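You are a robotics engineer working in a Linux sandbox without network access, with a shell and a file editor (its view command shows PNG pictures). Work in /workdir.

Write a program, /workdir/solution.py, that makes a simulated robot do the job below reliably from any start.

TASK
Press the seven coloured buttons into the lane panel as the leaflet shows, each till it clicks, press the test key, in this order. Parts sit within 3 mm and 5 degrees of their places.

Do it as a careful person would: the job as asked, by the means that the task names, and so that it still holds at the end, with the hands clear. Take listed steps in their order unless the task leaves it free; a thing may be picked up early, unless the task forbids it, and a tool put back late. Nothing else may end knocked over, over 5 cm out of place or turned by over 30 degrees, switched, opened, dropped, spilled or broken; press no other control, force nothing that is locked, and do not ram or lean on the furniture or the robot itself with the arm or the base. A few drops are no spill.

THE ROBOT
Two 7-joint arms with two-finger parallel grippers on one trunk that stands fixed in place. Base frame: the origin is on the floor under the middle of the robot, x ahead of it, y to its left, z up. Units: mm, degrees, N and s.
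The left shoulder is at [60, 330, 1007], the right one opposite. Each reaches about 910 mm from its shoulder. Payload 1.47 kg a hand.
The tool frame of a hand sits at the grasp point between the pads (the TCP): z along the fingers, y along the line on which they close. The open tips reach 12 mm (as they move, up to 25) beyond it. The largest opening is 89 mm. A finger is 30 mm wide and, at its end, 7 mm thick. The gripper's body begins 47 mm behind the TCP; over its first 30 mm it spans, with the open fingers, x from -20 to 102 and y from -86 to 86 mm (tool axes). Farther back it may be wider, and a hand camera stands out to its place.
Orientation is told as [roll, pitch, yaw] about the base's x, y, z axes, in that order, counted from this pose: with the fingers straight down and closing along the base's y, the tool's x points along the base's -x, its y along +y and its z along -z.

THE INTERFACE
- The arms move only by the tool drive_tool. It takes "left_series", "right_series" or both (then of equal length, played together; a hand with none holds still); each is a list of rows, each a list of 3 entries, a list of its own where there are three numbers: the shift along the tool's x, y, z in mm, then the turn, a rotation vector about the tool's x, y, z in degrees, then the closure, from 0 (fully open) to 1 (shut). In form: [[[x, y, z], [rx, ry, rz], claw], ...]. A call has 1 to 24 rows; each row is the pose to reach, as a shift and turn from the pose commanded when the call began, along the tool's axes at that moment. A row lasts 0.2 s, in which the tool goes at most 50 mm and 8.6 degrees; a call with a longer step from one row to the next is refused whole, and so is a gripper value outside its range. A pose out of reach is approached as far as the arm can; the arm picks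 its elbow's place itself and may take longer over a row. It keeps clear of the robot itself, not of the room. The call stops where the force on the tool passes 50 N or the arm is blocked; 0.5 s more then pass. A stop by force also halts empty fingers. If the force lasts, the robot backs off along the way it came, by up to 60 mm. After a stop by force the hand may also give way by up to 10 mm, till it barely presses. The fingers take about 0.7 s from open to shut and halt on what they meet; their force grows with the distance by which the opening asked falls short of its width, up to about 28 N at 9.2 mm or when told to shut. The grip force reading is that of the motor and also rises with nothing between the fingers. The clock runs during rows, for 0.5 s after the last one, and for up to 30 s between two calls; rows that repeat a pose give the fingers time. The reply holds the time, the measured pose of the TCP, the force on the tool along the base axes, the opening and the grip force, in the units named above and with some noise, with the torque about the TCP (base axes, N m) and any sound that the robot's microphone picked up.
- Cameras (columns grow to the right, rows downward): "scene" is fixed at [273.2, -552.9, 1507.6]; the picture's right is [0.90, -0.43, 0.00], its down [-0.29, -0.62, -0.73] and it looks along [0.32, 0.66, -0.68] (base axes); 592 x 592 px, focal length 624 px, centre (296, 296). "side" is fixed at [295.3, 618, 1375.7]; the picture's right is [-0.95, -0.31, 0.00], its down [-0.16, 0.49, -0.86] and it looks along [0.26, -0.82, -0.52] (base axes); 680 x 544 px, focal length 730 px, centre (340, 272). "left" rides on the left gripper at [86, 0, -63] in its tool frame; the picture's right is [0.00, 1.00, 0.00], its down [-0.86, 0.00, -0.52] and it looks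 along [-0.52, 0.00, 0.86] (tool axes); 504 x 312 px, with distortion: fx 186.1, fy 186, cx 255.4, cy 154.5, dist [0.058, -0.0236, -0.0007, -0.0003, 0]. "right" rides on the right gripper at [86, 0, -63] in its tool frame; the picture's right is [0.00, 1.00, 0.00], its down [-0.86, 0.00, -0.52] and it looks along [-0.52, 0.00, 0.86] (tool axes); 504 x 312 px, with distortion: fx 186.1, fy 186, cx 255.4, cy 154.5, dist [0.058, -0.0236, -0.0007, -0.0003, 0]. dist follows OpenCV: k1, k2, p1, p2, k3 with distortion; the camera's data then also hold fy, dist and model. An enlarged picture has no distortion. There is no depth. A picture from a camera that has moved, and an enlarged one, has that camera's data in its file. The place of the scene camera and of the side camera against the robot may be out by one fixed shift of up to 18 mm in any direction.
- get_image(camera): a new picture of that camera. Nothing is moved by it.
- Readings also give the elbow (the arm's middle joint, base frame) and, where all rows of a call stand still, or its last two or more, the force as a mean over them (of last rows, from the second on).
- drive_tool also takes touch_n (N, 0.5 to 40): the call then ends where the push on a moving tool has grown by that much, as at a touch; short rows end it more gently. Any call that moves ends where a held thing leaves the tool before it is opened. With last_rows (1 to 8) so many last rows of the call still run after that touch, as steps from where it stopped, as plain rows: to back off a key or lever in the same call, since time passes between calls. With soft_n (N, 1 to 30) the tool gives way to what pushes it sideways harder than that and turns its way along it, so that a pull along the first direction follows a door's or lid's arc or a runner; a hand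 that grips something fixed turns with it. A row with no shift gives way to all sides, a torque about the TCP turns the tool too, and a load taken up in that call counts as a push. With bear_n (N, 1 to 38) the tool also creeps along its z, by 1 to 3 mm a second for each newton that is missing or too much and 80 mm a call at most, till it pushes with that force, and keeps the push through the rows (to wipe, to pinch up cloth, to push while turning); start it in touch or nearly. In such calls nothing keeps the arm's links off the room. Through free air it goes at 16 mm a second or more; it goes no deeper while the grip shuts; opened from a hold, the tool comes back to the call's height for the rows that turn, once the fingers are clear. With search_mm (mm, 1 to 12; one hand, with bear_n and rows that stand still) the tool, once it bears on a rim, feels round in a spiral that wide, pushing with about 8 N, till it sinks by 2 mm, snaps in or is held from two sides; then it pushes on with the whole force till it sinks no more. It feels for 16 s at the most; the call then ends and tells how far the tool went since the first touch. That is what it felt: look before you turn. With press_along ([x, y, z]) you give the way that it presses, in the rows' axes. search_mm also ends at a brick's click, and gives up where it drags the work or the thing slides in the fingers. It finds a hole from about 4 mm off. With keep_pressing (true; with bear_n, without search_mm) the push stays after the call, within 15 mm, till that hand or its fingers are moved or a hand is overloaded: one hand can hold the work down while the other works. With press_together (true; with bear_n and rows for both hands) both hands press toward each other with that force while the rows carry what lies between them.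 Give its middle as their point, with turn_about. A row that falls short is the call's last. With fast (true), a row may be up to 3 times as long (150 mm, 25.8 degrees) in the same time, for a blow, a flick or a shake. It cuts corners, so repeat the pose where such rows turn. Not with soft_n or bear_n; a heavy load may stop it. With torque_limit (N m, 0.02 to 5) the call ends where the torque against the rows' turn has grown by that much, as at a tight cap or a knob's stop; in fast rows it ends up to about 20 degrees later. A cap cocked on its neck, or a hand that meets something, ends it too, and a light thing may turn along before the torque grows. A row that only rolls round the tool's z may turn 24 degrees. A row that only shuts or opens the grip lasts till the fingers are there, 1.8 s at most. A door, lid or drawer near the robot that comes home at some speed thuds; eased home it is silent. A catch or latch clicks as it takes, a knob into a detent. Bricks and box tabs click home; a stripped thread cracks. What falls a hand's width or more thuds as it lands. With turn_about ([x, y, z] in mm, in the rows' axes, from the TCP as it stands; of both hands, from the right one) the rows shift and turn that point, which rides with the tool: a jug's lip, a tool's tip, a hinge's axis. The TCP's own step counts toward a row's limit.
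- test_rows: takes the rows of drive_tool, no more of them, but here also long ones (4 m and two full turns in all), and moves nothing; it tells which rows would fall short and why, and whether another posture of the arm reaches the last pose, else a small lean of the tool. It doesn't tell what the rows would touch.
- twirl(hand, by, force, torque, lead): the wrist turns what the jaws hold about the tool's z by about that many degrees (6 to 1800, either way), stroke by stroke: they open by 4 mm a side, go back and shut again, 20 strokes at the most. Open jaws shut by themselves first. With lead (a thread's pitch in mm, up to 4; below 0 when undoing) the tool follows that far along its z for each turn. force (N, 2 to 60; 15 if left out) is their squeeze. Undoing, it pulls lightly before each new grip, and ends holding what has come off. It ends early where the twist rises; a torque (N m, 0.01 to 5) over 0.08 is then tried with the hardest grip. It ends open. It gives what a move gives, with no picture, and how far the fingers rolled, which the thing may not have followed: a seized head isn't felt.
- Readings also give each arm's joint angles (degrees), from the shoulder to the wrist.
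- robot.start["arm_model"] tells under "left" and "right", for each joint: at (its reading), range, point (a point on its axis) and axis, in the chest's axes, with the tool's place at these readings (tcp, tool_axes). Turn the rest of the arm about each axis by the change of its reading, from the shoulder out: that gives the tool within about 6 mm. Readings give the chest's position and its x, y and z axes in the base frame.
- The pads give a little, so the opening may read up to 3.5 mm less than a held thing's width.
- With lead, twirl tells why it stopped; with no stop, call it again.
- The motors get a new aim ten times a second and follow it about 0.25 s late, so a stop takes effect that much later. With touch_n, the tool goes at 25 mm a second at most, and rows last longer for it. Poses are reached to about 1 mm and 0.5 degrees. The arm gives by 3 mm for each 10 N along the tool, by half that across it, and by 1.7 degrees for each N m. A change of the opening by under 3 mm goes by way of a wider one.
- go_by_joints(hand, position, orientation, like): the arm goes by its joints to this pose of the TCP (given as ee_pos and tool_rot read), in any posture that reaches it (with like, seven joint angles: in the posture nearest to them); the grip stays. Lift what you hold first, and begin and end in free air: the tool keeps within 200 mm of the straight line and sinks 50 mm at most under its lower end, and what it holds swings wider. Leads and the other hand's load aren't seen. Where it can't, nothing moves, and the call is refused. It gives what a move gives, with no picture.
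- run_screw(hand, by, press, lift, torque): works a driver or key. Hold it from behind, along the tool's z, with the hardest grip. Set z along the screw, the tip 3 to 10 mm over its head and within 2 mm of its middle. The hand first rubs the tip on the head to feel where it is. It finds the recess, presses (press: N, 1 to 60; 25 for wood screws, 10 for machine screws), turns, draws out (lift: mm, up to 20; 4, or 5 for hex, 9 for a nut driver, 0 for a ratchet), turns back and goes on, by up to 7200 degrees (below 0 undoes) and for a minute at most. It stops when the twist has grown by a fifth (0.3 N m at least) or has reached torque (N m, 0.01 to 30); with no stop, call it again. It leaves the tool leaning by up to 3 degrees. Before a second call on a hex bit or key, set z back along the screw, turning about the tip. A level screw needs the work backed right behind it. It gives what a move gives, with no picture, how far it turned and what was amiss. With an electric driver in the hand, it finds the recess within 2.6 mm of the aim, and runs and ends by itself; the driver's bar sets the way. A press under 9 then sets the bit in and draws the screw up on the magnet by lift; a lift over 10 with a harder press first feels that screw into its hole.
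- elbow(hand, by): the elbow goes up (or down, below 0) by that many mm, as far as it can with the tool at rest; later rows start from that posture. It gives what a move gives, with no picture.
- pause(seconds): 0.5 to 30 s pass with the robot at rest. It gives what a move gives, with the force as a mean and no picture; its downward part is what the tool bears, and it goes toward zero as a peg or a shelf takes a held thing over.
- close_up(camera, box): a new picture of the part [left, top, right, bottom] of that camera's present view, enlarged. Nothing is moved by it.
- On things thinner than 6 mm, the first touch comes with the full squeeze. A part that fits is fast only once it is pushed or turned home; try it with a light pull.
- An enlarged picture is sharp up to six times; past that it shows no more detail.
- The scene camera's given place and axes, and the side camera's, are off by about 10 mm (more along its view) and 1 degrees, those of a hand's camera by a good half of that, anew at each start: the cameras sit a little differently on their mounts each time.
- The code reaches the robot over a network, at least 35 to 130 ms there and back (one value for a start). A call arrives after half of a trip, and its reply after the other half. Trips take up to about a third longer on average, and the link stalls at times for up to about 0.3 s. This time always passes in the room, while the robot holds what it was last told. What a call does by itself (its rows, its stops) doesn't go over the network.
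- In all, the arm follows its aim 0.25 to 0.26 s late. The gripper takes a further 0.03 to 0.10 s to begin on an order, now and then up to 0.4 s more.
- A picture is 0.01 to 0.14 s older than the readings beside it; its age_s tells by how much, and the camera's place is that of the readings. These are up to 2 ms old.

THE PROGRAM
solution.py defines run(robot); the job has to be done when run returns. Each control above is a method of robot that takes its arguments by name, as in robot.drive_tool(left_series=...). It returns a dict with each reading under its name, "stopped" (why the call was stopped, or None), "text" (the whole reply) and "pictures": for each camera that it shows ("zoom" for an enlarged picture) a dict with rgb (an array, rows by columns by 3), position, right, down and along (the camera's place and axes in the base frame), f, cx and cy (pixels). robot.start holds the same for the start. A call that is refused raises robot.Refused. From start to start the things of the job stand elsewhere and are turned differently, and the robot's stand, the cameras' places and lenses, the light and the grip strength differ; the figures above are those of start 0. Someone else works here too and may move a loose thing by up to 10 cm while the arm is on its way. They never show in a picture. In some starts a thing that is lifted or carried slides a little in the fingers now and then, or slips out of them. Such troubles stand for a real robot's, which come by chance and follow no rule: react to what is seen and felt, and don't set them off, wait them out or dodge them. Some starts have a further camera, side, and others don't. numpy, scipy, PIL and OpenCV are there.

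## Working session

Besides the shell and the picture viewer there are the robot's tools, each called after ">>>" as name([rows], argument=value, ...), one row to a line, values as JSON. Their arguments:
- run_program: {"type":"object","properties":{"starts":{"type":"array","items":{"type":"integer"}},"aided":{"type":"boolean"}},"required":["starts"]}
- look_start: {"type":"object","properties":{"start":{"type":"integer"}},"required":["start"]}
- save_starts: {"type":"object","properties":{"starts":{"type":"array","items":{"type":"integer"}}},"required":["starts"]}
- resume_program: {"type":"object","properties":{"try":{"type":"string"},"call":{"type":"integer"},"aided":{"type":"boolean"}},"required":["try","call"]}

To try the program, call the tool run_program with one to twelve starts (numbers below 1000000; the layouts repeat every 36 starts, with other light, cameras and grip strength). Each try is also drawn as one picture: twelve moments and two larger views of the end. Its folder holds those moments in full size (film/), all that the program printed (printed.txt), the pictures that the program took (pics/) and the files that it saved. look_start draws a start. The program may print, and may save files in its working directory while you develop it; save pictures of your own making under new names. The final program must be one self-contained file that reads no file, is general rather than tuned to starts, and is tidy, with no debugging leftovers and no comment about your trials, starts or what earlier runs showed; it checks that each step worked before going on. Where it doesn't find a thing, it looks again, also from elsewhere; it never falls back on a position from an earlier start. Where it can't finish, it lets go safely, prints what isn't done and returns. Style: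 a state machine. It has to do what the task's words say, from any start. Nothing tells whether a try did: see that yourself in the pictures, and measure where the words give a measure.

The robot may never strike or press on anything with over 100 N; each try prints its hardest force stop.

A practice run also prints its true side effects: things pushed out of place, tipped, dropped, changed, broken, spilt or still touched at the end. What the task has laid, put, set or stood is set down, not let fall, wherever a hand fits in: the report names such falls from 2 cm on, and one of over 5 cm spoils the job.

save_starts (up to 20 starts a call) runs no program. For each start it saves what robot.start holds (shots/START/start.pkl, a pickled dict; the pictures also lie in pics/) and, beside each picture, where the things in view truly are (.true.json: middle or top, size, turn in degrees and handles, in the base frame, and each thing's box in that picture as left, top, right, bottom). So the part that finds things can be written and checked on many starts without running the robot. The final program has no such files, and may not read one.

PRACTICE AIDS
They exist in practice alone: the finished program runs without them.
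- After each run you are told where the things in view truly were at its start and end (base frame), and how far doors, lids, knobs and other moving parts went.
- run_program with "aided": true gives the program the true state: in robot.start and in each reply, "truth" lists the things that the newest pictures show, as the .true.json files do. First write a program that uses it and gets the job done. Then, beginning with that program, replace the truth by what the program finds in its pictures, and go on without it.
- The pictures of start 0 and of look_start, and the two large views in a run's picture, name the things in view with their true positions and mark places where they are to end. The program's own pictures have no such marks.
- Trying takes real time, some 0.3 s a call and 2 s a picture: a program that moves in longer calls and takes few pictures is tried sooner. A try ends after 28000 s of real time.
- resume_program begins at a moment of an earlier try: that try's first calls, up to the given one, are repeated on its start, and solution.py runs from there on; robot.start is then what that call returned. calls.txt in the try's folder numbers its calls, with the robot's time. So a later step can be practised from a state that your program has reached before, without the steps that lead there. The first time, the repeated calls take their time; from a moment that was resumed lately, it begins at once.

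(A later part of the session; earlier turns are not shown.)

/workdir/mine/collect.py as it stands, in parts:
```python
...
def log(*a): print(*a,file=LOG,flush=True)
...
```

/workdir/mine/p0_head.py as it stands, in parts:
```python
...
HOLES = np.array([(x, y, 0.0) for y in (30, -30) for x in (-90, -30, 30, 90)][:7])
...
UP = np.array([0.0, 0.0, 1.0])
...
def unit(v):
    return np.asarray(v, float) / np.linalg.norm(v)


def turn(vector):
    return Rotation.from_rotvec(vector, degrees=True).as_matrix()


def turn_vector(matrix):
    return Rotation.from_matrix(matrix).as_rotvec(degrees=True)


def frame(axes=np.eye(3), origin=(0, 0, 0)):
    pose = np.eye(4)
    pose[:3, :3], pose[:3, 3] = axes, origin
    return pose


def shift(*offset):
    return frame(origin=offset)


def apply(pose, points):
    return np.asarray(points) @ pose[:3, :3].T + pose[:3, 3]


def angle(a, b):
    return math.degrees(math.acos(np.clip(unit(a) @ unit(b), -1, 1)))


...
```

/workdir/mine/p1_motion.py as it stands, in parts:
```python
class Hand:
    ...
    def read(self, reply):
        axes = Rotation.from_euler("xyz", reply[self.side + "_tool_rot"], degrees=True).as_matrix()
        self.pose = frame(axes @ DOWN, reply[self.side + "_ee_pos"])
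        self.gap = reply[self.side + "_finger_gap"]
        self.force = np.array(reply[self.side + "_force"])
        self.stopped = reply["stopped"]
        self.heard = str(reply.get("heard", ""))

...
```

View /workdir/mine/m.png

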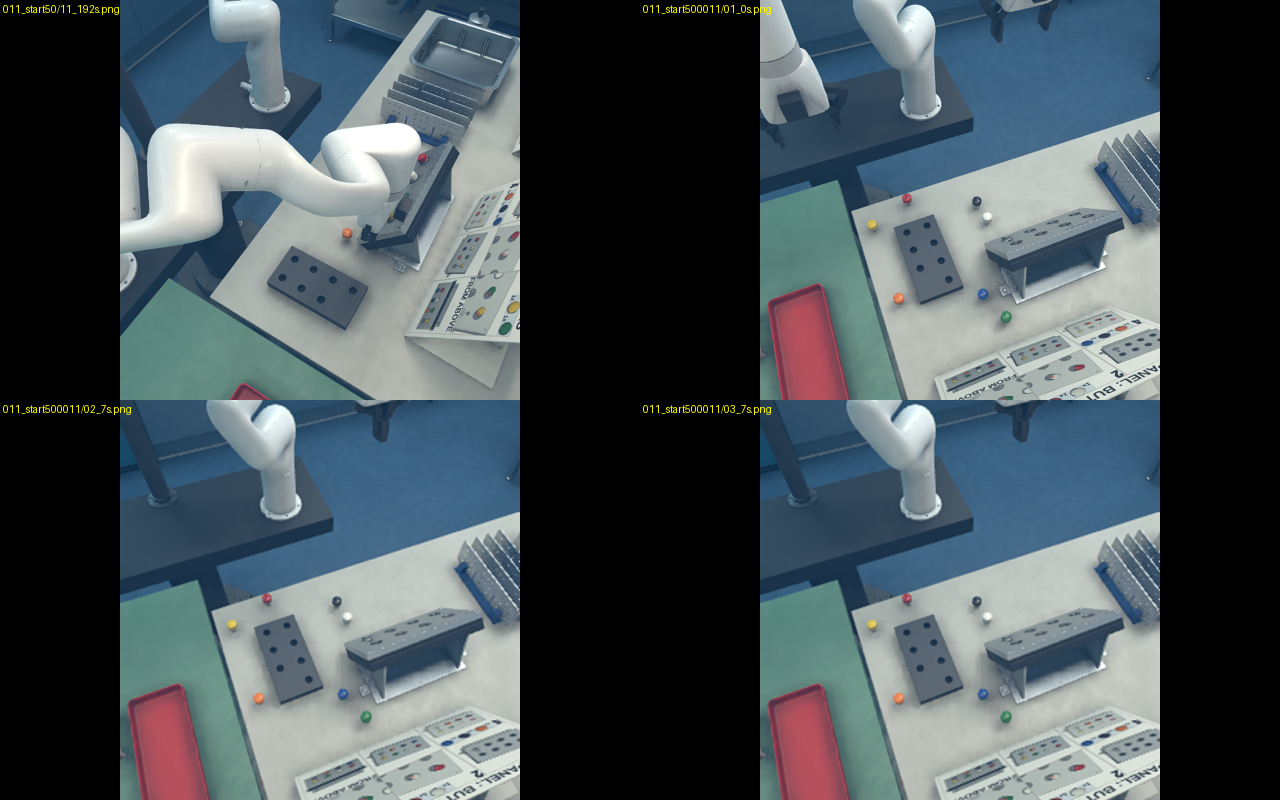

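```bash
cd /workdir; cat > mine/dv.py <<'E'
import pickle,glob,sys,numpy as np,cv2
def load(s):
    f=sorted(glob.glob(f'/workdir/runs/*_start{s}/data.pkl'))[-1] if '/' not in str(s) else s
    return pickle.load(open(f,'rb'))
def mont(ims,cols,out='/workdir/mine/m.png',w=None,labels=None):
    res=[]
    for i,im in enumerate(ims):
        im=np.ascontiguousarray(im)
        if im.ndim==2: im=np.dstack([im]*3)
        im=im.astype(np.uint8)
        if w: im=cv2.resize(im,(w,int(im.shape[0]*w/im.shape[1])),interpolation=cv2.INTER_AREA if w<im.shape[1] else cv2.INTER_CUBIC)
        else: im=im.copy()
        if labels: cv2.putText(im,str(labels[i]),(3,12),cv2.FONT_HERSHEY_SIMPLEX,.42,(255,0,255),1,cv2.LINE_AA)
        res.append(im)
    W=max(i.shape[1] for i in res);H=max(i.shape[0] for i in res)
    rows=(len(res)+cols-1)//cols
    M=np.zeros((H*rows,W*cols,3),np.uint8)
    for k,i in enumerate(res): M[k//cols*H:k//cols*H+i.shape[0],k%cols*W:k%cols*W+i.shape[1]]=i
    cv2.imwrite(out,M[...,::-1])
STARTS=[36,39,44,47,58,41,50,31415,15,500011,29,13,20]
E
cd mine; python3 - <<'E'
from dv import *
D=load(41)
print([d['tag'] for d in D])
print({k:v for k,v in D[0]['pic'].items() if k!='rgb'})
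print({k:v for k,v in D[2]['pic'].items() if k!='rgb'})
mont([d['pic']['rgb'] for d in D[:15]]+[D[-1]['pic']['rgb']],4,w=400,labels=[d['tag'] for d in D[:15]]+['key2'])
E
```

```text
['search', 'search', 'cal', 'cal', 'cal', 'survey', 'wide', 'survey', 'wide', 'survey', 'wide', 'top red', 'pre red', 'held red', 'seated red', 'top white', 'pre white', 'held white', 'seated white', 'top yellow', 'pre yellow', 'held yellow', 'seated yellow', 'top blue', 'pre blue', 'held blue', 'seated blue', 'top black', 'pre black', 'held black', 'seated black', 'key0', 'key2']
{'position': array([ 283.5,   80.9, 1114.9]), 'right': array([0.0055, 1.    , 0.0021]), 'down': array([ 0.6914, -0.0054,  0.7225]), 'along': array([ 0.7225, -0.0025, -0.6914]), 'f': 186.1, 'cx': 255.4, 'cy': 154.5, 'fy': 186.0, 'dist': array([ 0.058 , -0.0236, -0.0007, -0.0003,  0.    ]), 'model': 'radial', 'age_s': 0.107}
{'position': array([ 421.7,  111.9, 1015.6]), 'right': array([0.16  , 0.9848, 0.0665]), 'down': array([ 0.588 , -0.1492,  0.795 ]), 'along': array([ 0.7929, -0.0882, -0.603 ]), 'f': 416.9, 'cx': 254.7, 'cy': 268.7, 'age_s': 0.115}
```

View /workdir/mine/m.png

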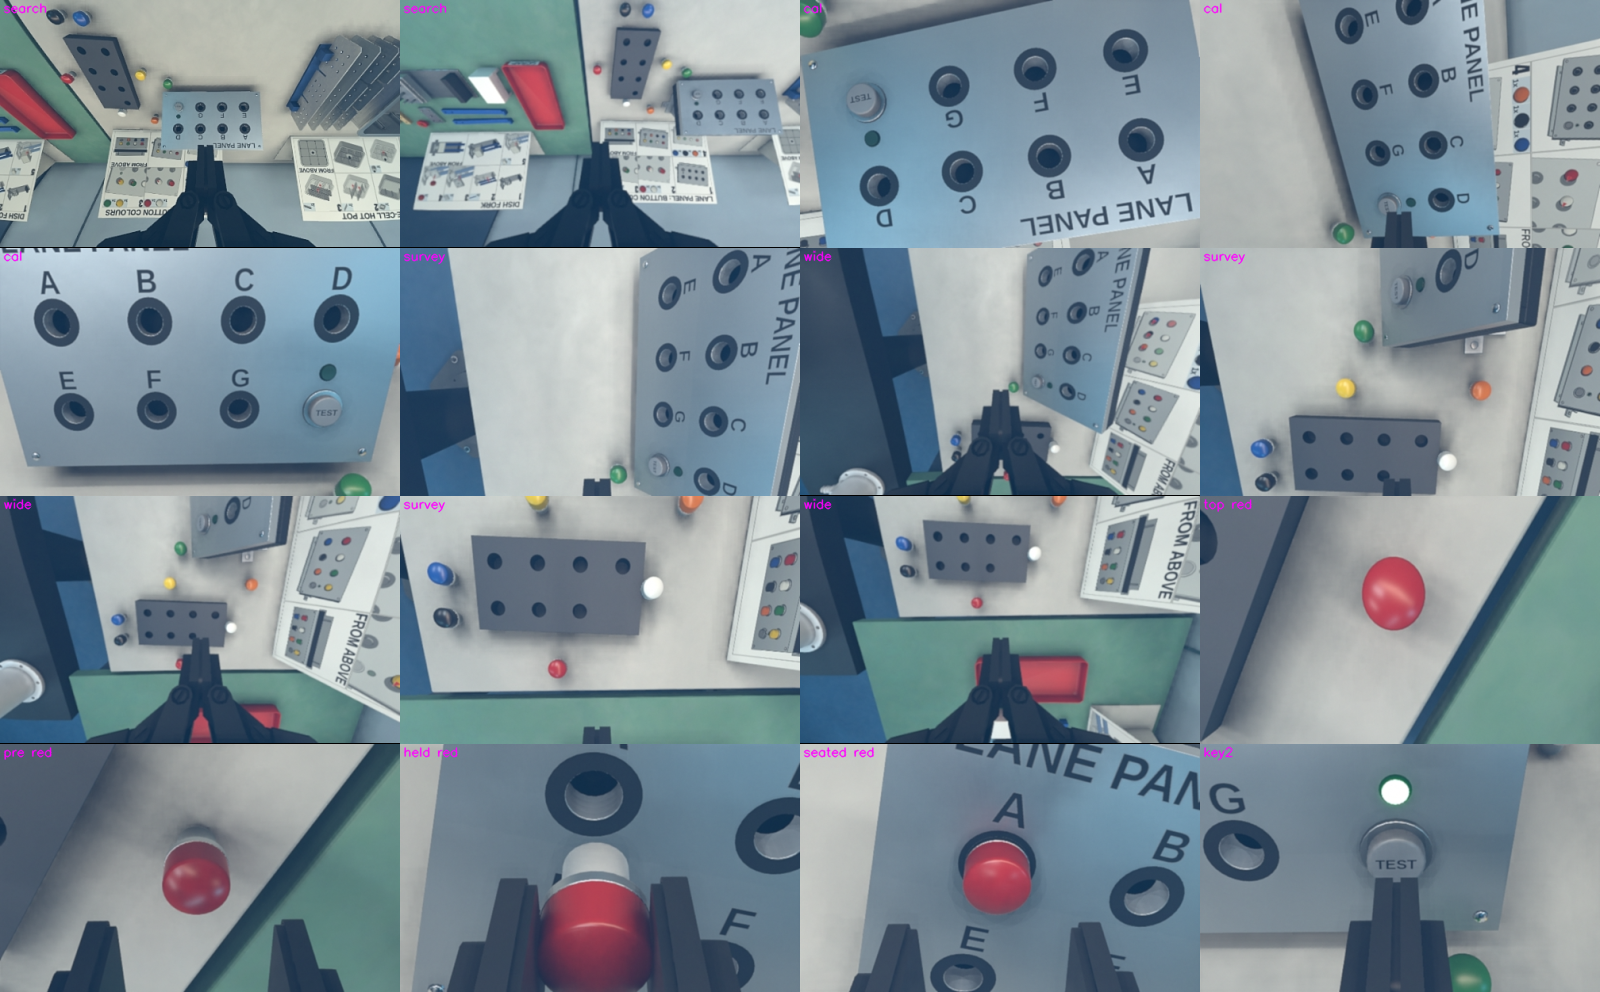

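```bash
cd /workdir/mine; python3 - <<'E'
from dv import *
ims=[];lab=[]
for s in STARTS:
    for d in load(s):
        if d['tag'] in('top white','pre white','pre black','lost white'):
            ims.append(d['pic']['rgb'][30:282,126:378]); lab.append(f"{s} {d['tag']}")
print(len(ims))
mont(ims[:32],8,w=200,labels=lab)
E
```

```text
31
```

View /workdir/mine/m.png

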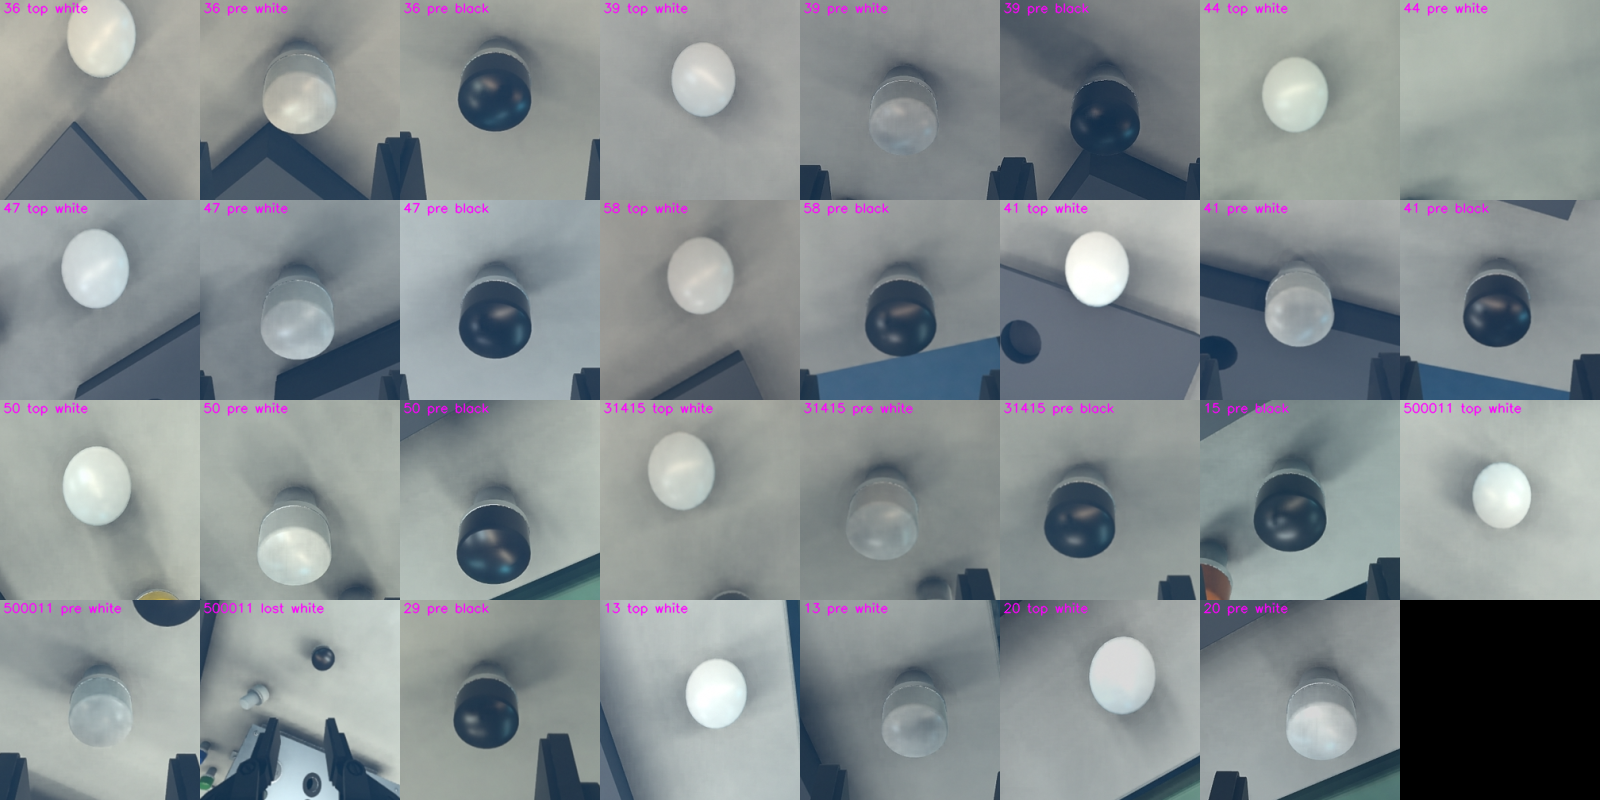

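```bash
cd /workdir/mine; cat > p2_vision.py <<'E'


class View:
    """An undistorted picture and the pose of the camera that took it."""

    def __init__(self, picture, mount=np.eye(4)):
        axes = np.c_[picture["right"], picture["down"], picture["along"]]
        self.nominal = frame(Rotation.from_matrix(axes).as_matrix(), picture["position"])
        self.camera = self.nominal @ mount
        self.lens = np.array([[picture["f"], 0, picture["cx"] - .5], [0, picture["f"], picture["cy"] - .5], [0, 0, 1]])
        self.image = np.log(np.asarray(picture["rgb"], np.float32) + 12)

    def project(self, points, camera=None):
        seen = apply(np.linalg.inv(self.camera if camera is None else camera), points) @ self.lens.T
        return seen[..., :2] / np.maximum(seen[..., 2:], 1)

    def scale(self, point):
        """Pixels to a millimetre at a point."""
        return self.lens[0, 0] / max(apply(np.linalg.inv(self.camera), point)[2], 1)

    def flatten(self, plane, half, pitch):
        """The picture as it falls on a plane (rows along its y), and the shift from pixels to that plane."""
        to_plane = plane @ shift(-half[0], -half[1], 0) @ np.diag([pitch, pitch, 1, 1])
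        size = [int(2 * h / pitch) + 1 for h in half]
        grid = np.dstack([*np.meshgrid(*map(np.arange, size)), np.zeros(size[::-1])])
        image = cv2.GaussianBlur(self.image, (0, 0), max(.3, .4 * pitch * self.scale(plane[:3, 3])))
        return sample(image, self.project(apply(to_plane, grid))), to_plane

    def contour(self, outline, pose):
        """The points of a model's outline, with their pixels and normals in the picture."""
        points, tangents = outline(apply(np.linalg.inv(pose), self.camera[:3, 3]))
        pixels = self.project(apply(pose, points))
        along = self.project(apply(pose, points + tangents * .01)) - pixels
        return points, pixels, along[:, ::-1] * [1, -1] / (np.linalg.norm(along, axis=1, keepdims=True) + 1e-12)

    def edges(self, outline, pose, reach):
        """For the points of an outline, the edges within `reach` mm: points, pixels, normals, weights."""
        points, pixels, normals = self.contour(outline, pose)
        reach = max(reach * self.scale(pose[:3, 3]), 2)
        steps = np.arange(-math.ceil(reach) - 3, math.ceil(reach) + 3.1, .5)
        lines = pixels[:, None] + steps[:, None] * normals[:, None]
        profile = sum(sample(self.image, lines + side * normals[:, None, ::-1] * [1, -1]) for side in (-1.5, 0, 1.5)) / 3
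        slope = np.nan_to_num(np.linalg.norm(gaussian_filter1d(profile, 2, axis=1, order=1), axis=2)) * 2
        inner = slope[:, 1:-1]
        peaks = (inner > slope[:, :-2]) & (inner >= slope[:, 2:]) & (np.abs(steps[1:-1]) <= reach)
        best = (peaks * np.sqrt(inner) * np.exp(-(steps[1:-1] / reach) ** 2)).argmax(1)
        before, top, after = (slope[np.arange(len(best)), best + k] for k in range(3))
        offsets = steps[best + 1] + .25 * (after - before) / np.maximum(2 * top - before - after, 1e-9)
        keep = peaks.any(1)
        weights = top ** 2 / (top ** 2 + FAINT ** 2)
        return points[keep], (pixels + offsets[:, None] * normals)[keep], normals[keep], weights[keep]

    def misses(self, edges, pose, camera=None):
        points, pixels, normals, weights = edges
        return ((self.project(apply(pose, points), camera) - pixels) * normals).sum(1) * weights


def sample(image, pixels):
    """The image at an array of pixels; NaN outside it."""
    return cv2.remap(image, pixels.astype(np.float32), None, cv2.INTER_LINEAR, borderValue=[np.nan] * 3)


def nudge(change):
    return frame(turn(change[3:]), change[:3])


def fit(views, outline, pose, doubt, reaches):
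    """Move a model's pose onto the edges in the views; `doubt` is the leeway in its mm and degrees."""
    change = np.zeros(6)
    for reach in reaches:
        found = [view.edges(outline, pose @ nudge(change * doubt), reach) for view in views]

        def misses(trial):
            return np.concatenate([view.misses(edges, pose @ nudge(trial * doubt)) for view, edges in zip(views, found)])

        for _ in range(3):
            miss = misses(change)
            slopes = np.column_stack([(misses(change + step) - miss) * 1e3 for step in np.eye(6) * 1e-3])
            trust = 1 / (1 + (miss / (.5 + reach)) ** 2)
            change -= np.linalg.solve(slopes.T @ (slopes * trust[:, None]) + np.eye(6), slopes.T @ (miss * trust) + change)
    return pose @ nudge(change * doubt)


def circle(radius, height=0.0, count=32):
    """Points on a circle round z, and the tangents there."""
    angles = (np.arange(count) + .5) * 2 * math.pi / count
    ring = np.c_[np.cos(angles), np.sin(angles), np.zeros(count)]
    return ring * radius + UP * height, np.cross(UP, ring)


def panel_outline(_):
    points, tangents = circle(RING)
    return np.vstack([points + hole for hole in HOLES]), np.vstack([tangents] * len(HOLES))


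def match(view, planes, half, pitch, pattern):
    """The best likeness to a pattern of brightness on any of the planes, and the pose of its middle."""
    best = (-1, None)
    for plane in planes:
        flat, to_plane = view.flatten(plane, half, pitch)
        grey = flat.mean(2)
        if np.isfinite(grey).any():
            grey = np.nan_to_num(grey, nan=np.nanmedian(grey)) + np.indices(grey.shape).sum(0) % 2 * .02
            _, likeness, _, corner = cv2.minMaxLoc(cv2.matchTemplate(grey.astype(np.float32), pattern, cv2.TM_CCOEFF_NORMED))
            middle = apply(to_plane, [*(np.add(corner, np.subtract(pattern.shape[::-1], 1) / 2)), 0])
            best = max(best, (likeness, frame(plane[:3, :3], middle)), key=lambda entry: entry[0])
    return best


def find_panel(view, planes, half):
    """The panel's pose from its seven dark rings, or None."""
    grid = np.dstack(np.meshgrid(np.arange(-120, 121, 3), np.arange(-57, 58, 3)))
    rings = np.linalg.norm(grid[:, :, None] - HOLES[:, :2], axis=3).min(2) < RING
    return match(view, planes, half, 3, cv2.GaussianBlur(1 - rings.astype(np.float32), (0, 0), 1))
E
cat > t_panel.py <<'E'
from dv import *
import time
src=open('p0_head.py').read()+"\nfrom scipy.ndimage import gaussian_filter1d\nRING=14\nFAINT=.012\n"+open('p2_vision.py').read()
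exec(src)
np.set_printoptions(precision=2,suppress=True,linewidth=200)
def undist(p):
    if 'dist' not in p: return p
    K=np.array([[p['f'],0,p['cx']-.5],[0,p['fy'],p['cy']-.5],[0,0,1]])
    return dict(p,rgb=cv2.undistort(p['rgb'],K,np.array(p['dist'])))
FACE=np.c_[[0,-1,0],[np.cos(np.radians(55)),0,np.sin(np.radians(55))],[-np.sin(np.radians(55)),0,np.cos(np.radians(55))]]
def tpanel(D):
    key=np.array(D[-1]['truth']['test key']['centre']); return frame(FACE,key+FACE@[-90,30,-4])
if __name__=='__main__':
  for s in STARTS:
    D=load(s); P=tpanel(D)
    for d in D[:2]:
        v=View(undist(d['pic'])); t=time.time()
        planes=[frame(turn([0,0,yaw])@FACE,[600,v.camera[1,3],830])@shift(0,0,z) for yaw in (0,) for z in range(-180,181,12)]
        l,p=find_panel(v,planes,(450,250))
        print(s,d['side'],round(l,2),p[:3,3]-P[:3,3],v.camera[:3,3]-P[:3,3],round(time.time()-t,2))
E
python3 t_panel.py
```

```text
36 left 0.7 [11.9  51.8  -1.65] [-419.98  324.8   331.12] 0.61
36 right 0.33 [ 165.26 -529.7     8.16] [-420.88 -526.7   326.42] 0.52
39 left 0.93 [ 6.96 -2.5  -5.08] [-298.88  -56.5   367.52] 0.36
39 right 0.89 [ 0.57 -3.4   6.72] [-288.88 -321.4   344.62] 0.4
44 left 0.94 [ 0.71  0.1  15.56] [-322.68   51.1   353.22] 0.33
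44 right 0.92 [-7.9   2.2   3.27] [-337.68 -312.8   371.72] 0.34
47 left 0.92 [-1.15 -1.6   4.26] [-308.28  -31.6   358.32] 0.33
47 right 0.86 [ -2.87 -18.7    1.8 ] [-298.78 -342.7   313.22] 0.46
58 left 0.91 [-2.87 -0.8   1.8 ] [-245.88    8.2   329.42] 0.49
58 right 0.93 [ 8.68  1.7  -2.62] [-343.48 -325.3   355.92] 0.48
41 left 0.92 [ 5.24  4.9  -7.54] [-278.98  -19.1   281.62] 0.33
41 right 0.77 [-22.53 -28.7   15.57] [-280.18 -358.7   326.92] 0.33
50 left 0.92 [-4.59  3.5  -0.65] [-247.68   57.5   357.72] 0.33
50 right 0.87 [ 5.73 -0.4  14.09] [-292.78 -282.4   320.12] 0.33
31415 left 0.92 [-1.15 -6.2   4.26] [-270.58   -0.2   328.12] 0.36
31415 right 0.9 [ 8.68  3.7  -2.62] [-276.68 -314.3   316.72] 0.34
15 left 0.91 [-2.87 -7.6   1.8 ] [-286.48    7.4   383.02] 0.54
15 right 0.92 [-2.87 -4.4   1.8 ] [-342.88 -328.4   377.52] 0.48
500011 left 0.92 [ 21.59   3.8  -17.38] [-354.38    6.8   379.32] 0.47
500011 right 0.5 [ -10.84 -121.6    19.99] [-321.78 -415.6   305.42] 0.39
29 left 0.85 [ 20.01  -5.5  -10.99] [-419.98   -8.5   376.62] 0.34
29 right 0.87 [-1.37  8.3   0.32] [-383.08 -294.7   355.02] 0.32
13 left 0.93 [ 11.76   2.9  -10.49] [-351.28   38.9   320.42] 0.33
13 right 0.9 [ 11.76   4.7  -10.49] [-392.78 -283.3   361.92] 0.33
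20 left 0.95 [ 7.1  -2.3   3.76] [-337.78   63.7   374.32] 0.32
20 right 0.85 [-20.67 -15.7   26.87] [-355.38 -345.7   327.12] 0.33
```

```bash
cd /workdir/mine; cat >> p2_vision.py <<'E'


def calibrate(views, poses, panel, doubt):
    """The camera's true seat on its mount and the panel's pose, from views of the panel at the given poses."""
    found = [view.edges(panel_outline, pose, 1) for view, pose in zip(views, poses)]
    leeway = np.r_[[6, 6, 6, 1, 1, 1], doubt]

    def misses(trial):
        mount, pose = nudge((trial * leeway)[:6]), panel @ nudge((trial * leeway)[6:])
        return np.concatenate([view.misses(edges, pose, view.nominal @ mount) for view, edges in zip(views, found)] + [trial])

    rough = least_squares(misses, np.zeros(12))
    exact = least_squares(misses, rough.x, loss="cauchy", f_scale=.5)
    return nudge((exact.x * leeway)[:6]), panel @ nudge((exact.x * leeway)[6:]), np.median(np.abs(exact.fun))
E
cat > t_cal.py <<'E'
from t_panel import *
def cal(D,verbose=False):
    P=tpanel(D); vs=[View(d['pic']) for d in D if d['tag']=='cal']; ps=[]
    for v in vs:
        l,p=find_panel(v,[P@shift(0,0,z) for z in range(-24,25,6)],(160,100))
        p=fit([v],panel_outline,p,np.array([20,20,20,5,5,5.]),(4,3,2,1,1)); ps.append(p)
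        e=v.edges(panel_outline,p,1); 
        if verbose: print('   ',round(l,2),len(e[0]),np.median(np.abs(v.misses(e,p))).round(3),np.mean(v.misses(e,p)).round(3),(np.linalg.inv(P)@p)[:3,3])
    return calibrate(vs,ps,ps[-1],[30,30,30,5,5,5]),P,[d['side'] for d in D if d['tag']=='cal'][0]
if __name__=='__main__':
  for s in STARTS:
    D=load(s);t=time.time()
    (m,p,res),P,side=cal(D,s in(36,39,41)); e=np.linalg.inv(P)@p
    print(s,side,'mount',m[:3,3],turn_vector(m[:3,:3]),'panel',e[:3,3],turn_vector(e[:3,:3]),round(res,3),round(time.time()-t,1))
E
python3 t_cal.py
```

```text
    0.85 224 0.539 0.545 [-2.19 -8.07  8.89]
    0.71 184 0.325 0.31 [-10.2    2.72   5.27]
    0.87 224 0.562 0.571 [-0.43 10.26  4.63]
36 right mount [0.69 8.31 5.55] [-0.06 -0.12 -0.29] panel [-0.45  0.32  3.4 ] [-0.52 -0.23 -0.06] 0.412 0.4
    0.86 224 0.32 0.322 [  2.26   0.77 -10.81]
    0.81 215 0.093 0.081 [-4.   -1.31 -9.85]
    0.85 224 0.339 0.337 [-1.72 -6.12 -8.86]
39 left mount [  2.38  -0.65 -13.48] [-0.01  0.11 -0.27] panel [0.93 0.32 3.01] [-0.26  0.12  0.88] 0.222 0.3
44 left mount [ 1.11 -9.59 -0.06] [-0.05 -0.38  3.22] panel [-0.93  0.99  3.67] [-0.47 -0.58 -2.46] 0.288 0.3
47 left mount [ 2.13 -1.58  6.2 ] [-0.01 -0.05  0.11] panel [-0.85  0.21  0.5 ] [-0.35 -0.06  0.06] 0.365 0.3
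58 left mount [-0.86 -0.93  1.09] [-0.16  0.37 -0.06] panel [-1.06  0.31  2.76] [-0.26 -0.13 -0.11] 0.24 0.3
    0.86 224 0.365 0.371 [ 1.1  -2.64 -1.9 ]
    0.8 209 0.124 0.137 [-1.92 -2.49 -2.1 ]
    0.86 224 0.399 0.386 [-2.63  0.07 -2.81]
41 right mount [ 1.67  1.3  -5.51] [-0.29  0.    0.05] panel [-0.84  0.3   3.09] [-0.38  0.06  0.61] 0.251 0.4
50 right mount [ 2.15 -8.98 13.61] [0.5  0.02 0.01] panel [-0.14 -0.5  -5.06] [-0.61 -0.13 -0.25] 0.428 0.3
31415 left mount [ 7.28 -2.85  3.16] [-0.36 -0.2   0.  ] panel [-0.48  0.51  0.96] [-0.29 -0.01  0.21] 0.238 0.3
15 right mount [3.04 2.55 3.99] [0.41 0.34 0.05] panel [0.63 0.71 3.57] [-0.49  0.02  0.31] 0.359 0.3
500011 left mount [ 0.   -0.    0.01] [-0. -0. -0.] panel [ -2.89  -0.41 -17.25] [-0.24  0.36 -0.39] 0.383 0.1
29 left mount [  4.47   3.38 -16.41] [0.86 0.07 0.08] panel [-1.04  0.98  5.2 ] [-0.38 -0.22 -0.64] 0.25 0.3
13 left mount [-5.67 -5.25 -6.24] [-0.51  0.04  0.03] panel [ 0.29 -0.24 -2.4 ] [-0.63 -0.32 -0.64] 0.401 0.4
20 right mount [-6.76 -1.48 -0.82] [ 0.07 -0.26 -0.1 ] panel [0.51 1.17 5.95] [-0.78 -0.26 -0.5 ] 0.452 0.3
```

```bash
cd /workdir/mine; cat > t_cal2.py <<'E'
from t_panel import *
import t_panel
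for s in STARTS:
    D=load(s); P=tpanel(D); vs=[View(d['pic']) for d in D if d['tag']=='cal']
    if len(vs)<3: continue
    t_panel.RING=13.7
    ps=[]
    for v in vs:
        l,p=find_panel(v,[P@shift(0,0,z) for z in range(-24,25,6)],(160,100))
        ps.append(fit([v],panel_outline,p,np.array([20,20,20,5,5,5.]),(4,3,2,1,1)))
    F=[v.edges(panel_outline,p,1) for v,p in zip(vs,ps)]
    for free in ((),(13,),(13,14,15)):
        def res(x):
            out=[]
            for v,(pt,px,n,w) in zip(vs,F):
                c=HOLES[np.linalg.norm(pt[:,None]-HOLES,axis=2).argmin(1)]
                q=c+(pt-c)*(1+x[12]/13.7)
                u=v.project(apply(P@nudge(x[6:12]),q),v.nominal@nudge(x[:6]))
                cc=v.lens[:2,2]
                u=(u-cc)*(1+x[13]/100)+cc+x[14:16]
                out.append(((u-px)*n).sum(1)*w)
            return np.concatenate(out+[[x[k]*(.01 if k in free else 100) for k in (13,14,15)],x[:12]*.01])
        r=least_squares(res,np.zeros(16)); r=least_squares(res,r.x,loss='cauchy',f_scale=.3)
        print(s,'mount',r.x[:6],'panel',r.x[6:12],'r,f,c',r.x[12:],np.median(np.abs(r.fun)).round(3))
E
python3 t_cal2.py
```

```text
36 mount [  5.04   5.02  10.04  -0.54   2.12 -10.69] panel [ 0.05 -1.02 -2.36 -0.37  2.42 10.27] r,f,c [ 0.61 -0.    0.    0.  ] 0.063
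36 mount [  5.24   5.1   11.48  -0.53   2.24 -11.18] panel [ 0.06 -0.98 -2.17 -0.43  2.52 10.76] r,f,c [ 0.61 -0.78  0.    0.  ] 0.048
36 mount [ 3.13  6.58 11.39 -0.3   0.55 -3.65] panel [-0.16 -1.24 -2.57 -0.17  0.69  3.24] r,f,c [ 0.61 -0.37  1.05  0.84] 0.041
39 mount [  3.08  -0.53 -12.53   0.09   0.46  -2.36] panel [ 0.84  0.01  1.79 -0.02  0.66  2.94] r,f,c [ 0.49 -0.    0.    0.  ] 0.065
39 mount [  3.21  -0.38 -10.66   0.11   0.47  -2.48] panel [ 0.85  0.08  2.14 -0.06  0.73  3.05] r,f,c [ 0.48 -0.98  0.    0.  ] 0.056
39 mount [ 2.84 -1.18 -8.76 -0.08 -0.1   0.19] panel [ 0.79 -0.89 -1.88 -0.07  0.05  0.39] r,f,c [ 0.48 -0.13  0.28  1.28] 0.057
44 mount [ 1.17 -8.91 -3.84 -0.16 -1.58  8.7 ] panel [-0.73  1.69  6.92 -0.39 -1.92 -7.91] r,f,c [ 0.54 -0.   -0.    0.  ] 0.058
44 mount [ 1.19 -8.83 -2.99 -0.15 -1.59  8.69] panel [-0.72  1.74  7.13 -0.41 -1.89 -7.9 ] r,f,c [ 0.54 -0.5  -0.    0.  ] 0.058
44 mount [ 0.79 -9.83  2.13 -0.12 -0.84  5.24] panel [-0.99  0.27  1.14 -0.23 -1.05 -4.47] r,f,c [ 0.54 -0.09 -0.45  0.8 ] 0.054
47 mount [ 0.93 -2.7   9.63 -0.12 -1.26  5.59] panel [-1.07 -0.87 -3.58 -0.17 -1.38 -5.38] r,f,c [ 0.59 -0.   -0.    0.  ] 0.057
47 mount [ 0.98 -2.58 11.22 -0.11 -1.27  5.55] panel [-1.06 -0.8  -3.27 -0.21 -1.32 -5.35] r,f,c [ 0.59 -0.91 -0.    0.  ] 0.049
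47 mount [ 1.75 -2.22 11.36 -0.07 -0.06 -0.02] panel [-1.02 -1.15 -4.47  0.07  0.05  0.19] r,f,c [ 0.59 -0.41 -0.75  1.05] 0.045
58 mount [-0.61 -0.96  2.   -0.12  0.35 -0.24] panel [-1.11 -0.01  1.57 -0.09 -0.07  0.05] r,f,c [ 0.48 -0.    0.    0.  ] 0.064
58 mount [-0.48 -0.8   3.39 -0.09  0.37 -0.43] panel [-1.1   0.05  1.88 -0.12  0.01  0.23] r,f,c [ 0.48 -0.8   0.    0.  ] 0.058
58 mount [-0.92 -1.31  3.58 -0.24 -0.28  2.6 ] panel [-1.13 -0.21  0.59 -0.18 -0.75 -2.78] r,f,c [ 0.48 -0.36  0.4   0.58] 0.06
41 mount [-1.5   3.12 -5.34  0.1  -3.49 15.64] panel [ -1.07   0.27   2.97   0.37  -3.74 -14.9 ] r,f,c [ 0.51 -0.    0.   -0.  ] 0.074
41 mount [-1.75  3.24 -4.35  0.12 -3.59 16.16] panel [ -1.09   0.3    3.13   0.36  -3.87 -15.41] r,f,c [ 0.51 -0.51  0.   -0.  ] 0.068
41 mount [ 3.    0.78 -1.32 -0.3  -0.28  0.85] panel [-0.72 -0.82 -1.02 -0.11 -0.09 -0.24] r,f,c [ 0.51 -0.19  1.6   0.59] 0.062
50 mount [ 2.34 -9.66 12.66  0.31  1.49 -6.52] panel [-0.15 -0.61 -5.04 -0.34  1.58  6.25] r,f,c [ 0.63 -0.   -0.    0.  ] 0.068
50 mount [ 2.34 -9.45 14.24  0.34  1.59 -6.89] panel [-0.17 -0.49 -4.51 -0.4   1.65  6.62] r,f,c [ 0.63 -1.01 -0.    0.  ] 0.064
50 mount [ 1.85 -9.86 18.02  0.32  0.87 -3.43] panel [  0.02  -2.14 -11.3   -0.13   0.85   3.2 ] r,f,c [ 0.63  0.42 -0.56  1.87] 0.043
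31415 mount [ 7.63 -2.98  4.29 -0.27  0.16 -1.74] panel [-0.52  0.07 -0.49 -0.01  0.43  1.93] r,f,c [ 0.51 -0.   -0.    0.  ] 0.068
31415 mount [ 7.79 -2.88  5.61 -0.24  0.26 -2.27] panel [-0.49  0.11 -0.25 -0.02  0.59  2.45] r,f,c [ 0.5  -0.74 -0.   -0.  ] 0.06
31415 mount [ 6.77 -3.09  6.62 -0.36 -0.41  0.85] panel [-0.61 -0.18 -1.55 -0.11 -0.17 -0.64] r,f,c [ 0.5  -0.62 -0.67  0.28] 0.066
15 mount [ 3.58  1.75  4.44  0.28  0.95 -2.64] panel [ 0.65  0.3   2.39 -0.19  0.77  2.99] r,f,c [ 0.57 -0.   -0.    0.  ] 0.05
15 mount [ 3.58  1.94  5.72  0.32  0.99 -2.73] panel [ 0.63  0.38  2.73 -0.24  0.78  3.08] r,f,c [ 0.57 -0.76 -0.    0.  ] 0.039
15 mount [ 3.76  1.53  6.64  0.24  1.16 -3.52] panel [ 0.68 -0.1   0.85 -0.22  0.98  3.86] r,f,c [ 0.57 -0.35 -0.06  0.6 ] 0.04
29 mount [  3.95   3.66 -16.47   0.84  -1.02   4.84] panel [-1.08  0.9   4.85 -0.33 -1.37 -5.38] r,f,c [ 0.52 -0.    0.    0.  ] 0.057
29 mount [  3.99   3.73 -15.3    0.84  -1.01   4.73] panel [-1.07  0.96  5.11 -0.35 -1.32 -5.28] r,f,c [ 0.52 -0.63  0.    0.  ] 0.055
29 mount [  4.4    3.62 -14.98   0.83  -0.83   3.79] panel [-1.09  0.76  4.32 -0.3  -1.09 -4.35] r,f,c [ 0.52 -0.43  0.3   0.26] 0.055
13 mount [-5.52 -5.55 -7.46 -0.59 -0.69  2.98] panel [ 0.29 -0.33 -2.09 -0.25 -0.94 -3.6 ] r,f,c [ 0.64 -0.    0.    0.  ] 0.044
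13 mount [-5.43 -5.38 -6.04 -0.58 -0.61  2.52] panel [ 0.31 -0.27 -1.83 -0.26 -0.79 -3.16] r,f,c [ 0.64 -0.75  0.    0.  ] 0.038
13 mount [-5.46 -5.64 -4.82 -0.62 -0.49  2.  ] panel [ 0.25 -0.74 -3.8  -0.2  -0.67 -2.64] r,f,c [ 0.64 -0.43 -0.02  0.51] 0.038
20 mount [-5.56 -1.57 -2.53 -0.24  1.15 -6.74] panel [ 0.5   1.27  6.76 -0.3   1.52  6.1 ] r,f,c [ 0.66 -0.    0.   -0.  ] 0.06
20 mount [-5.58 -1.43 -1.65 -0.22  1.15 -6.69] panel [ 0.49  1.31  6.94 -0.32  1.5   6.04] r,f,c [ 0.66 -0.49  0.   -0.  ] 0.06
20 mount [-5.53 -1.58 -0.28 -0.11  0.52 -3.94] panel [ 0.51  1.06  6.11 -0.25  0.81  3.3 ] r,f,c [ 0.66 -0.71  0.67 -0.09] 0.04
```

```bash
cd /workdir/mine; python3 - <<'E'
s=open('p2_vision.py').read()
s=s.replace('''self.image = np.log(np.asarray(picture["rgb"], np.float32) + 12)''','''self.image = np.asarray(picture["rgb"], np.float32) + 12''')
s=s.replace('''slope = np.nan_to_num(np.linalg.norm(gaussian_filter1d(profile, 2, axis=1, order=1), axis=2)) * 2''','''profile = profile / np.nan_to_num(profile, nan=128).mean((1, 2), keepdims=True)
        slope = np.nan_to_num(np.linalg.norm(gaussian_filter1d(profile, 2, axis=1, order=1), axis=2)) * 2''')
s=s.replace("return sample(image, self.project(apply(to_plane, grid))), to_plane","return np.log(sample(image, self.project(apply(to_plane, grid)))), to_plane")
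open('p2_vision.py','w').write(s)
E
cat > t_cal2.py <<'E'
from t_panel import *
import t_panel
for s in STARTS:
    D=load(s); P=tpanel(D); side=D[2]['side']; vs=[View(d['pic']) for d in D if d['tag']=='cal']+[View(d['pic']) for d in D if d['tag']=='survey'][:1]+[View(undist(d['pic'])) for d in D if d['tag']=='wide'][:2]
    if len(vs)<4: continue
    t_panel.RING=14.4
    ps=[]
    for v in vs:
        l,p=find_panel(v,[P@shift(0,0,z) for z in range(-24,25,6)],(150,80))
        ps.append(fit([v],panel_outline,p,np.array([20,20,20,2,2,2.]),(4,3,2,1,1)))
    F=[v.edges(panel_outline,p,1) for v,p in zip(vs,ps)]
    for free in ((),(13,14,15)):
        def res(x):
            out=[]
            for v,(pt,px,n,w) in zip(vs,F):
                c=HOLES[np.linalg.norm(pt[:,None]-HOLES,axis=2).argmin(1)]
                q=c+(pt-c)*(1+x[12]/14.4)
                u=v.project(apply(P@nudge(x[6:12]),q),v.nominal@nudge(x[:6]))
                cc=v.lens[:2,2]
                u=(u-cc)*(1+x[13]/100)+cc+x[14:16]
                out.append(((u-px)*n).sum(1)*w)
            return np.concatenate(out+[[x[k]*(.01 if k in free else 100) for k in (13,14,15)],x[:12]*.01])
        r=least_squares(res,np.zeros(16)); r=least_squares(res,r.x,loss='cauchy',f_scale=.3)
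        print(s,'mount',r.x[:6],'panel',r.x[6:12],'r,f,c',r.x[12:],np.median(np.abs(r.fun)).round(3))
E
python3 t_cal2.py
```

```text
36 mount [ 1.54  6.84  7.8  -0.29 -0.12 -0.64] panel [-0.32 -0.56  0.29 -0.02 -0.04  0.26] r,f,c [-0.06 -0.    0.47 -0.  ] 0.095
36 mount [ 1.61  6.78  8.28 -0.29 -0.12 -0.66] panel [-0.32 -0.56  0.3  -0.03 -0.03  0.28] r,f,c [-0.06 -0.22  0.52 -0.19] 0.093
39 mount [  2.34  -0.89 -10.99   0.06  -0.13   0.7 ] panel [ 0.85 -0.36  0.27 -0.14 -0.04 -0.09] r,f,c [-0.14 -0.    0.    0.  ] 0.111
39 mount [  2.61  -0.79 -10.39   0.05  -0.16   0.65] panel [ 0.84 -0.39  0.15 -0.09 -0.04 -0.05] r,f,c [-0.14 -0.22  0.18  0.26] 0.09
44 mount [  0.85 -10.02   3.71   0.06   0.16   0.7 ] panel [-1.12  0.07  0.19 -0.04  0.11  0.03] r,f,c [-0.1  -0.32 -0.37 -0.  ] 0.092
44 mount [  0.83 -10.02   3.92   0.07   0.16   0.71] panel [-1.12  0.07  0.2  -0.04  0.11  0.02] r,f,c [-0.1  -0.42 -0.4  -0.09] 0.093
47 mount [ 2.07 -1.65  7.03 -0.04 -0.13  0.25] panel [-0.88 -0.    0.16  0.07  0.01 -0.1 ] r,f,c [-0.07 -0.55 -0.41 -0.  ] 0.085
47 mount [ 2.   -1.67  7.38 -0.01 -0.13  0.29] panel [-0.89  0.    0.19  0.05 -0.01 -0.13] r,f,c [-0.07 -0.7  -0.45 -0.32] 0.083
58 mount [-0.69 -1.19  2.97 -0.11  0.34 -0.17] panel [-1.15 -0.25  0.6  -0.06 -0.05 -0.01] r,f,c [-0.14 -0.   -0.    0.  ] 0.093
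58 mount [-0.69 -1.14  3.87 -0.13  0.33 -0.19] panel [-1.15 -0.26  0.6  -0.05 -0.05 -0.  ] r,f,c [-0.14 -0.43 -0.11  0.15] 0.085
41 mount [ 2.47  0.54 -3.2  -0.34 -0.22  0.45] panel [-0.74 -0.42  0.48 -0.11 -0.01  0.18] r,f,c [-0.12 -0.    0.36 -0.13] 0.108
41 mount [ 2.52  0.53 -2.9  -0.33 -0.23  0.44] panel [-0.74 -0.42  0.49 -0.11 -0.01  0.18] r,f,c [-0.12 -0.14  0.4  -0.21] 0.105
50 mount [ 1.53 -7.97  8.31  0.51  0.16 -0.2 ] panel [-0.27  0.53 -0.57 -0.03  0.04 -0.01] r,f,c [-0.04 -0.   -0.15 -0.42] 0.091
50 mount [ 1.5  -7.98  8.68  0.52  0.16 -0.21] panel [-0.27  0.52 -0.6  -0.02  0.05 -0.  ] r,f,c [-0.05 -0.16 -0.18 -0.46] 0.094
31415 mount [ 7.   -3.07  4.27 -0.36 -0.26  0.28] panel [-0.56  0.1  -0.48 -0.05 -0.03 -0.07] r,f,c [-0.13 -0.   -0.34  0.  ] 0.096
31415 mount [ 6.99 -3.02  5.33 -0.34 -0.27  0.27] panel [-0.57  0.08 -0.5  -0.05 -0.02 -0.07] r,f,c [-0.13 -0.49 -0.41 -0.03] 0.086
15 mount [3.02 2.05 6.37 0.41 0.26 0.48] panel [ 0.72 -0.1   0.65 -0.03 -0.01 -0.11] r,f,c [-0.08 -0.    0.09  0.  ] 0.069
15 mount [2.99 2.12 6.55 0.4  0.27 0.51] panel [ 0.72 -0.1   0.66 -0.03 -0.01 -0.14] r,f,c [-0.08 -0.1   0.15  0.19] 0.06
29 mount [  4.77   2.76 -11.68   0.93   0.18  -0.65] panel [-1.21 -0.31  0.14 -0.12  0.01  0.06] r,f,c [-0.11 -0.    0.13  0.27] 0.093
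29 mount [  4.82   2.78 -11.64   0.93   0.18  -0.65] panel [-1.21 -0.31  0.12 -0.11  0.01  0.07] r,f,c [-0.11 -0.01  0.17  0.3 ] 0.093
13 mount [-5.21 -4.76 -9.21 -0.56  0.12 -0.62] panel [ 0.4   0.17 -0.31 -0.06 -0.02 -0.04] r,f,c [-0.05 -0.   -0.   -0.  ] 0.072
13 mount [-5.28 -4.7  -8.2  -0.51  0.12 -0.58] panel [ 0.39  0.17 -0.29 -0.07 -0.03 -0.06] r,f,c [-0.05 -0.42 -0.07 -0.27] 0.066
20 mount [-6.01 -2.48  3.58  0.02 -0.27 -0.46] panel [ 0.67 -0.29  0.76 -0.06 -0.03 -0.16] r,f,c [-0.03  0.    0.38  0.27] 0.089
20 mount [-6.01 -2.47  3.53  0.02 -0.27 -0.45] panel [ 0.67 -0.29  0.77 -0.06 -0.03 -0.17] r,f,c [-0.03  0.02  0.39  0.31] 0.089
```

```bash
cd /workdir/mine; cat > t_mounts.py <<'E'
from t_panel import *
import t_panel
out={}
for s in STARTS:
    D=load(s); P=tpanel(D); side=D[2]['side']; vs=[View(d['pic']) for d in D if d['tag']=='cal']+[View(d['pic']) for d in D if d['tag']=='survey'][:1]+[View(undist(d['pic'])) for d in D if d['tag']=='wide'][:2]
    if len(vs)<4: continue
    t_panel.RING=14.3
    ps=[]
    for v in vs:
        l,p=find_panel(v,[P@shift(0,0,z) for z in range(-24,25,6)],(150,80))
        ps.append(fit([v],panel_outline,p,np.array([20,20,20,2,2,2.]),(4,3,2,1,1)))
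    m,p,r=calibrate(vs,ps,ps[0],[30,30,30,5,5,5]); out[s]=(side,m,p); print(s,r,(np.linalg.inv(P)@p)[:3,3])
pickle.dump(out,open('mounts.pkl','wb'))
ims=[];lab=[]
for s in out:
    for d in load(s):
        c=d['tag'].split()
        if len(c)==2 and c[0] in('pre','lost','top') and d['truth'][c[1]+' lane button']['tilt']>3:
            t=d['truth'][c[1]+' lane button']; ims.append(d['pic']['rgb']); lab.append(f"{s} {d['tag']} t{t['tilt']} y{t['yaw']}")
mont(ims,4,w=400,labels=lab)
E
python3 t_mounts.py
```

```text
36 0.12499544951531938 [-0.31 -0.58  0.13]
39 0.10538934172235474 [ 0.85 -0.36  0.26]
44 0.10650052107066055 [-1.13  0.05  0.07]
47 0.11646641275518307 [-0.88 -0.02  0.02]
58 0.1013970682724303 [-1.16 -0.26  0.57]
41 0.11586868248977744 [-0.74 -0.45  0.32]
50 0.11854538198747244 [-0.3   0.53 -0.51]
31415 0.10085309127493006 [-0.57  0.05 -0.67]
15 0.07632036025599373 [ 0.73 -0.1   0.62]
29 0.10667628662504076 [-1.21 -0.28  0.24]
13 0.09349328021053202 [ 0.4   0.18 -0.29]
20 0.1270130055881699 [ 0.7  -0.29  0.68]
```

View /workdir/mine/m.png

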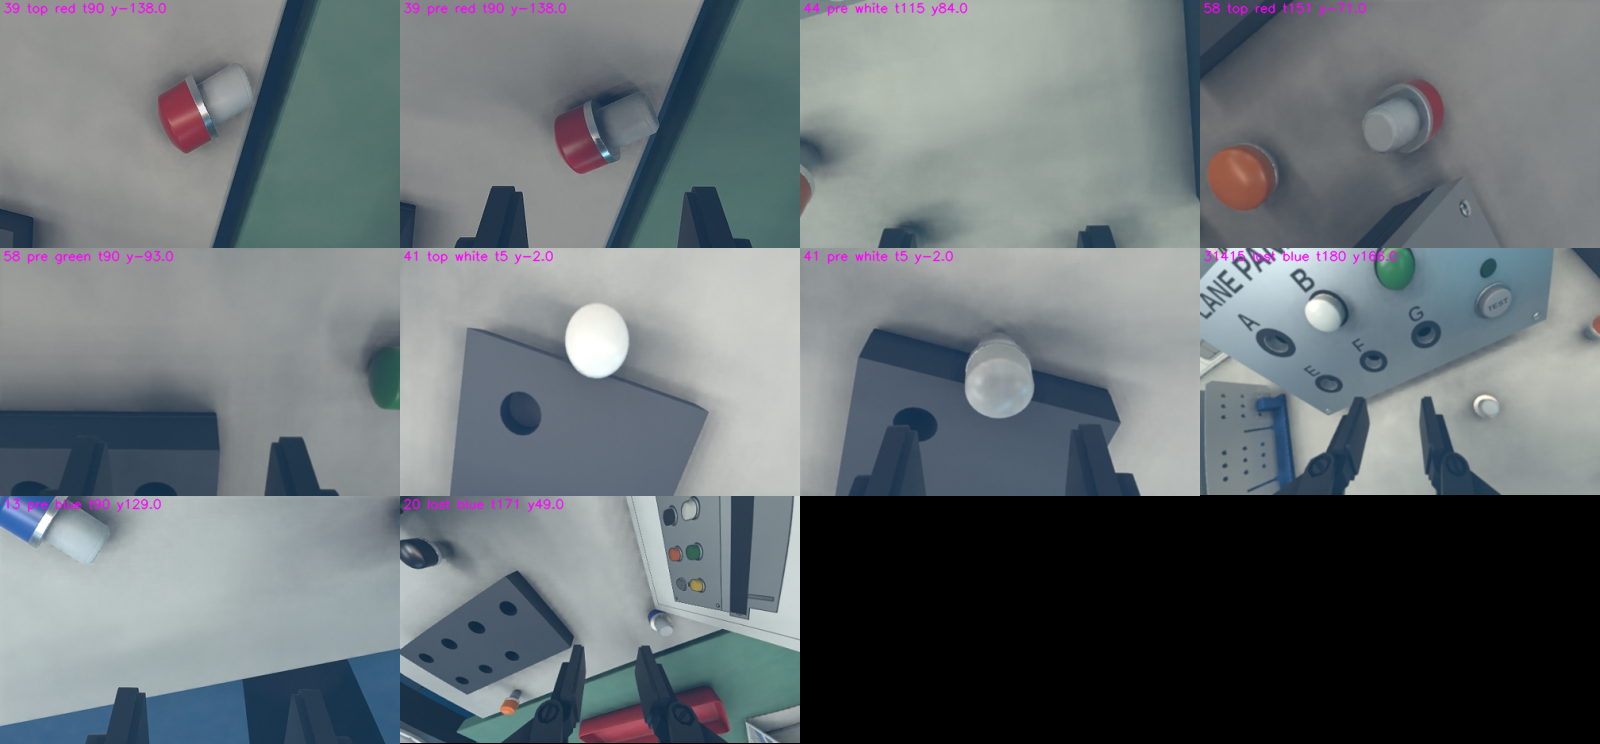

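```bash
cd /workdir/mine; cat > t_prof.py <<'E'
from t_panel import *
M=pickle.load(open('mounts.pkl','rb'))
side,m,P=M[39]
ims=[]
for d in load(39):
    if d['tag'] in('top red','pre red'):
        v=View(d['pic'],m); c=np.array(d['truth']['red lane button']['centre'])
        a=turn([0,0,-48])@[-1,0,0]; e=unit(v.camera[:3,3]-c); y=unit(np.cross(e,a)); 
        print(angle(e,a),np.linalg.norm(v.camera[:3,3]-c))
        fl,_=v.flatten(frame(np.c_[a,y,np.cross(a,y)],c),(24,18),.06)
        im=np.clip((np.nan_to_num(np.exp(fl))-12)*1.4,0,255).astype(np.uint8).copy()
        for z in (-18,0,3,14,18): x=int((z+24)/.06); cv2.line(im,(x,0),(x,600),(255,255,0),1)
        for r in (-12,-8,8,12): x=int((r+18)/.06); cv2.line(im,(0,x),(800,x),(255,255,0),1)
        ims.append(im)
mont(ims,2,w=700)
E
python3 t_prof.py
```

```text
92.06940635992862 183.1389467533444
104.58403396832838 174.23739968809585
```

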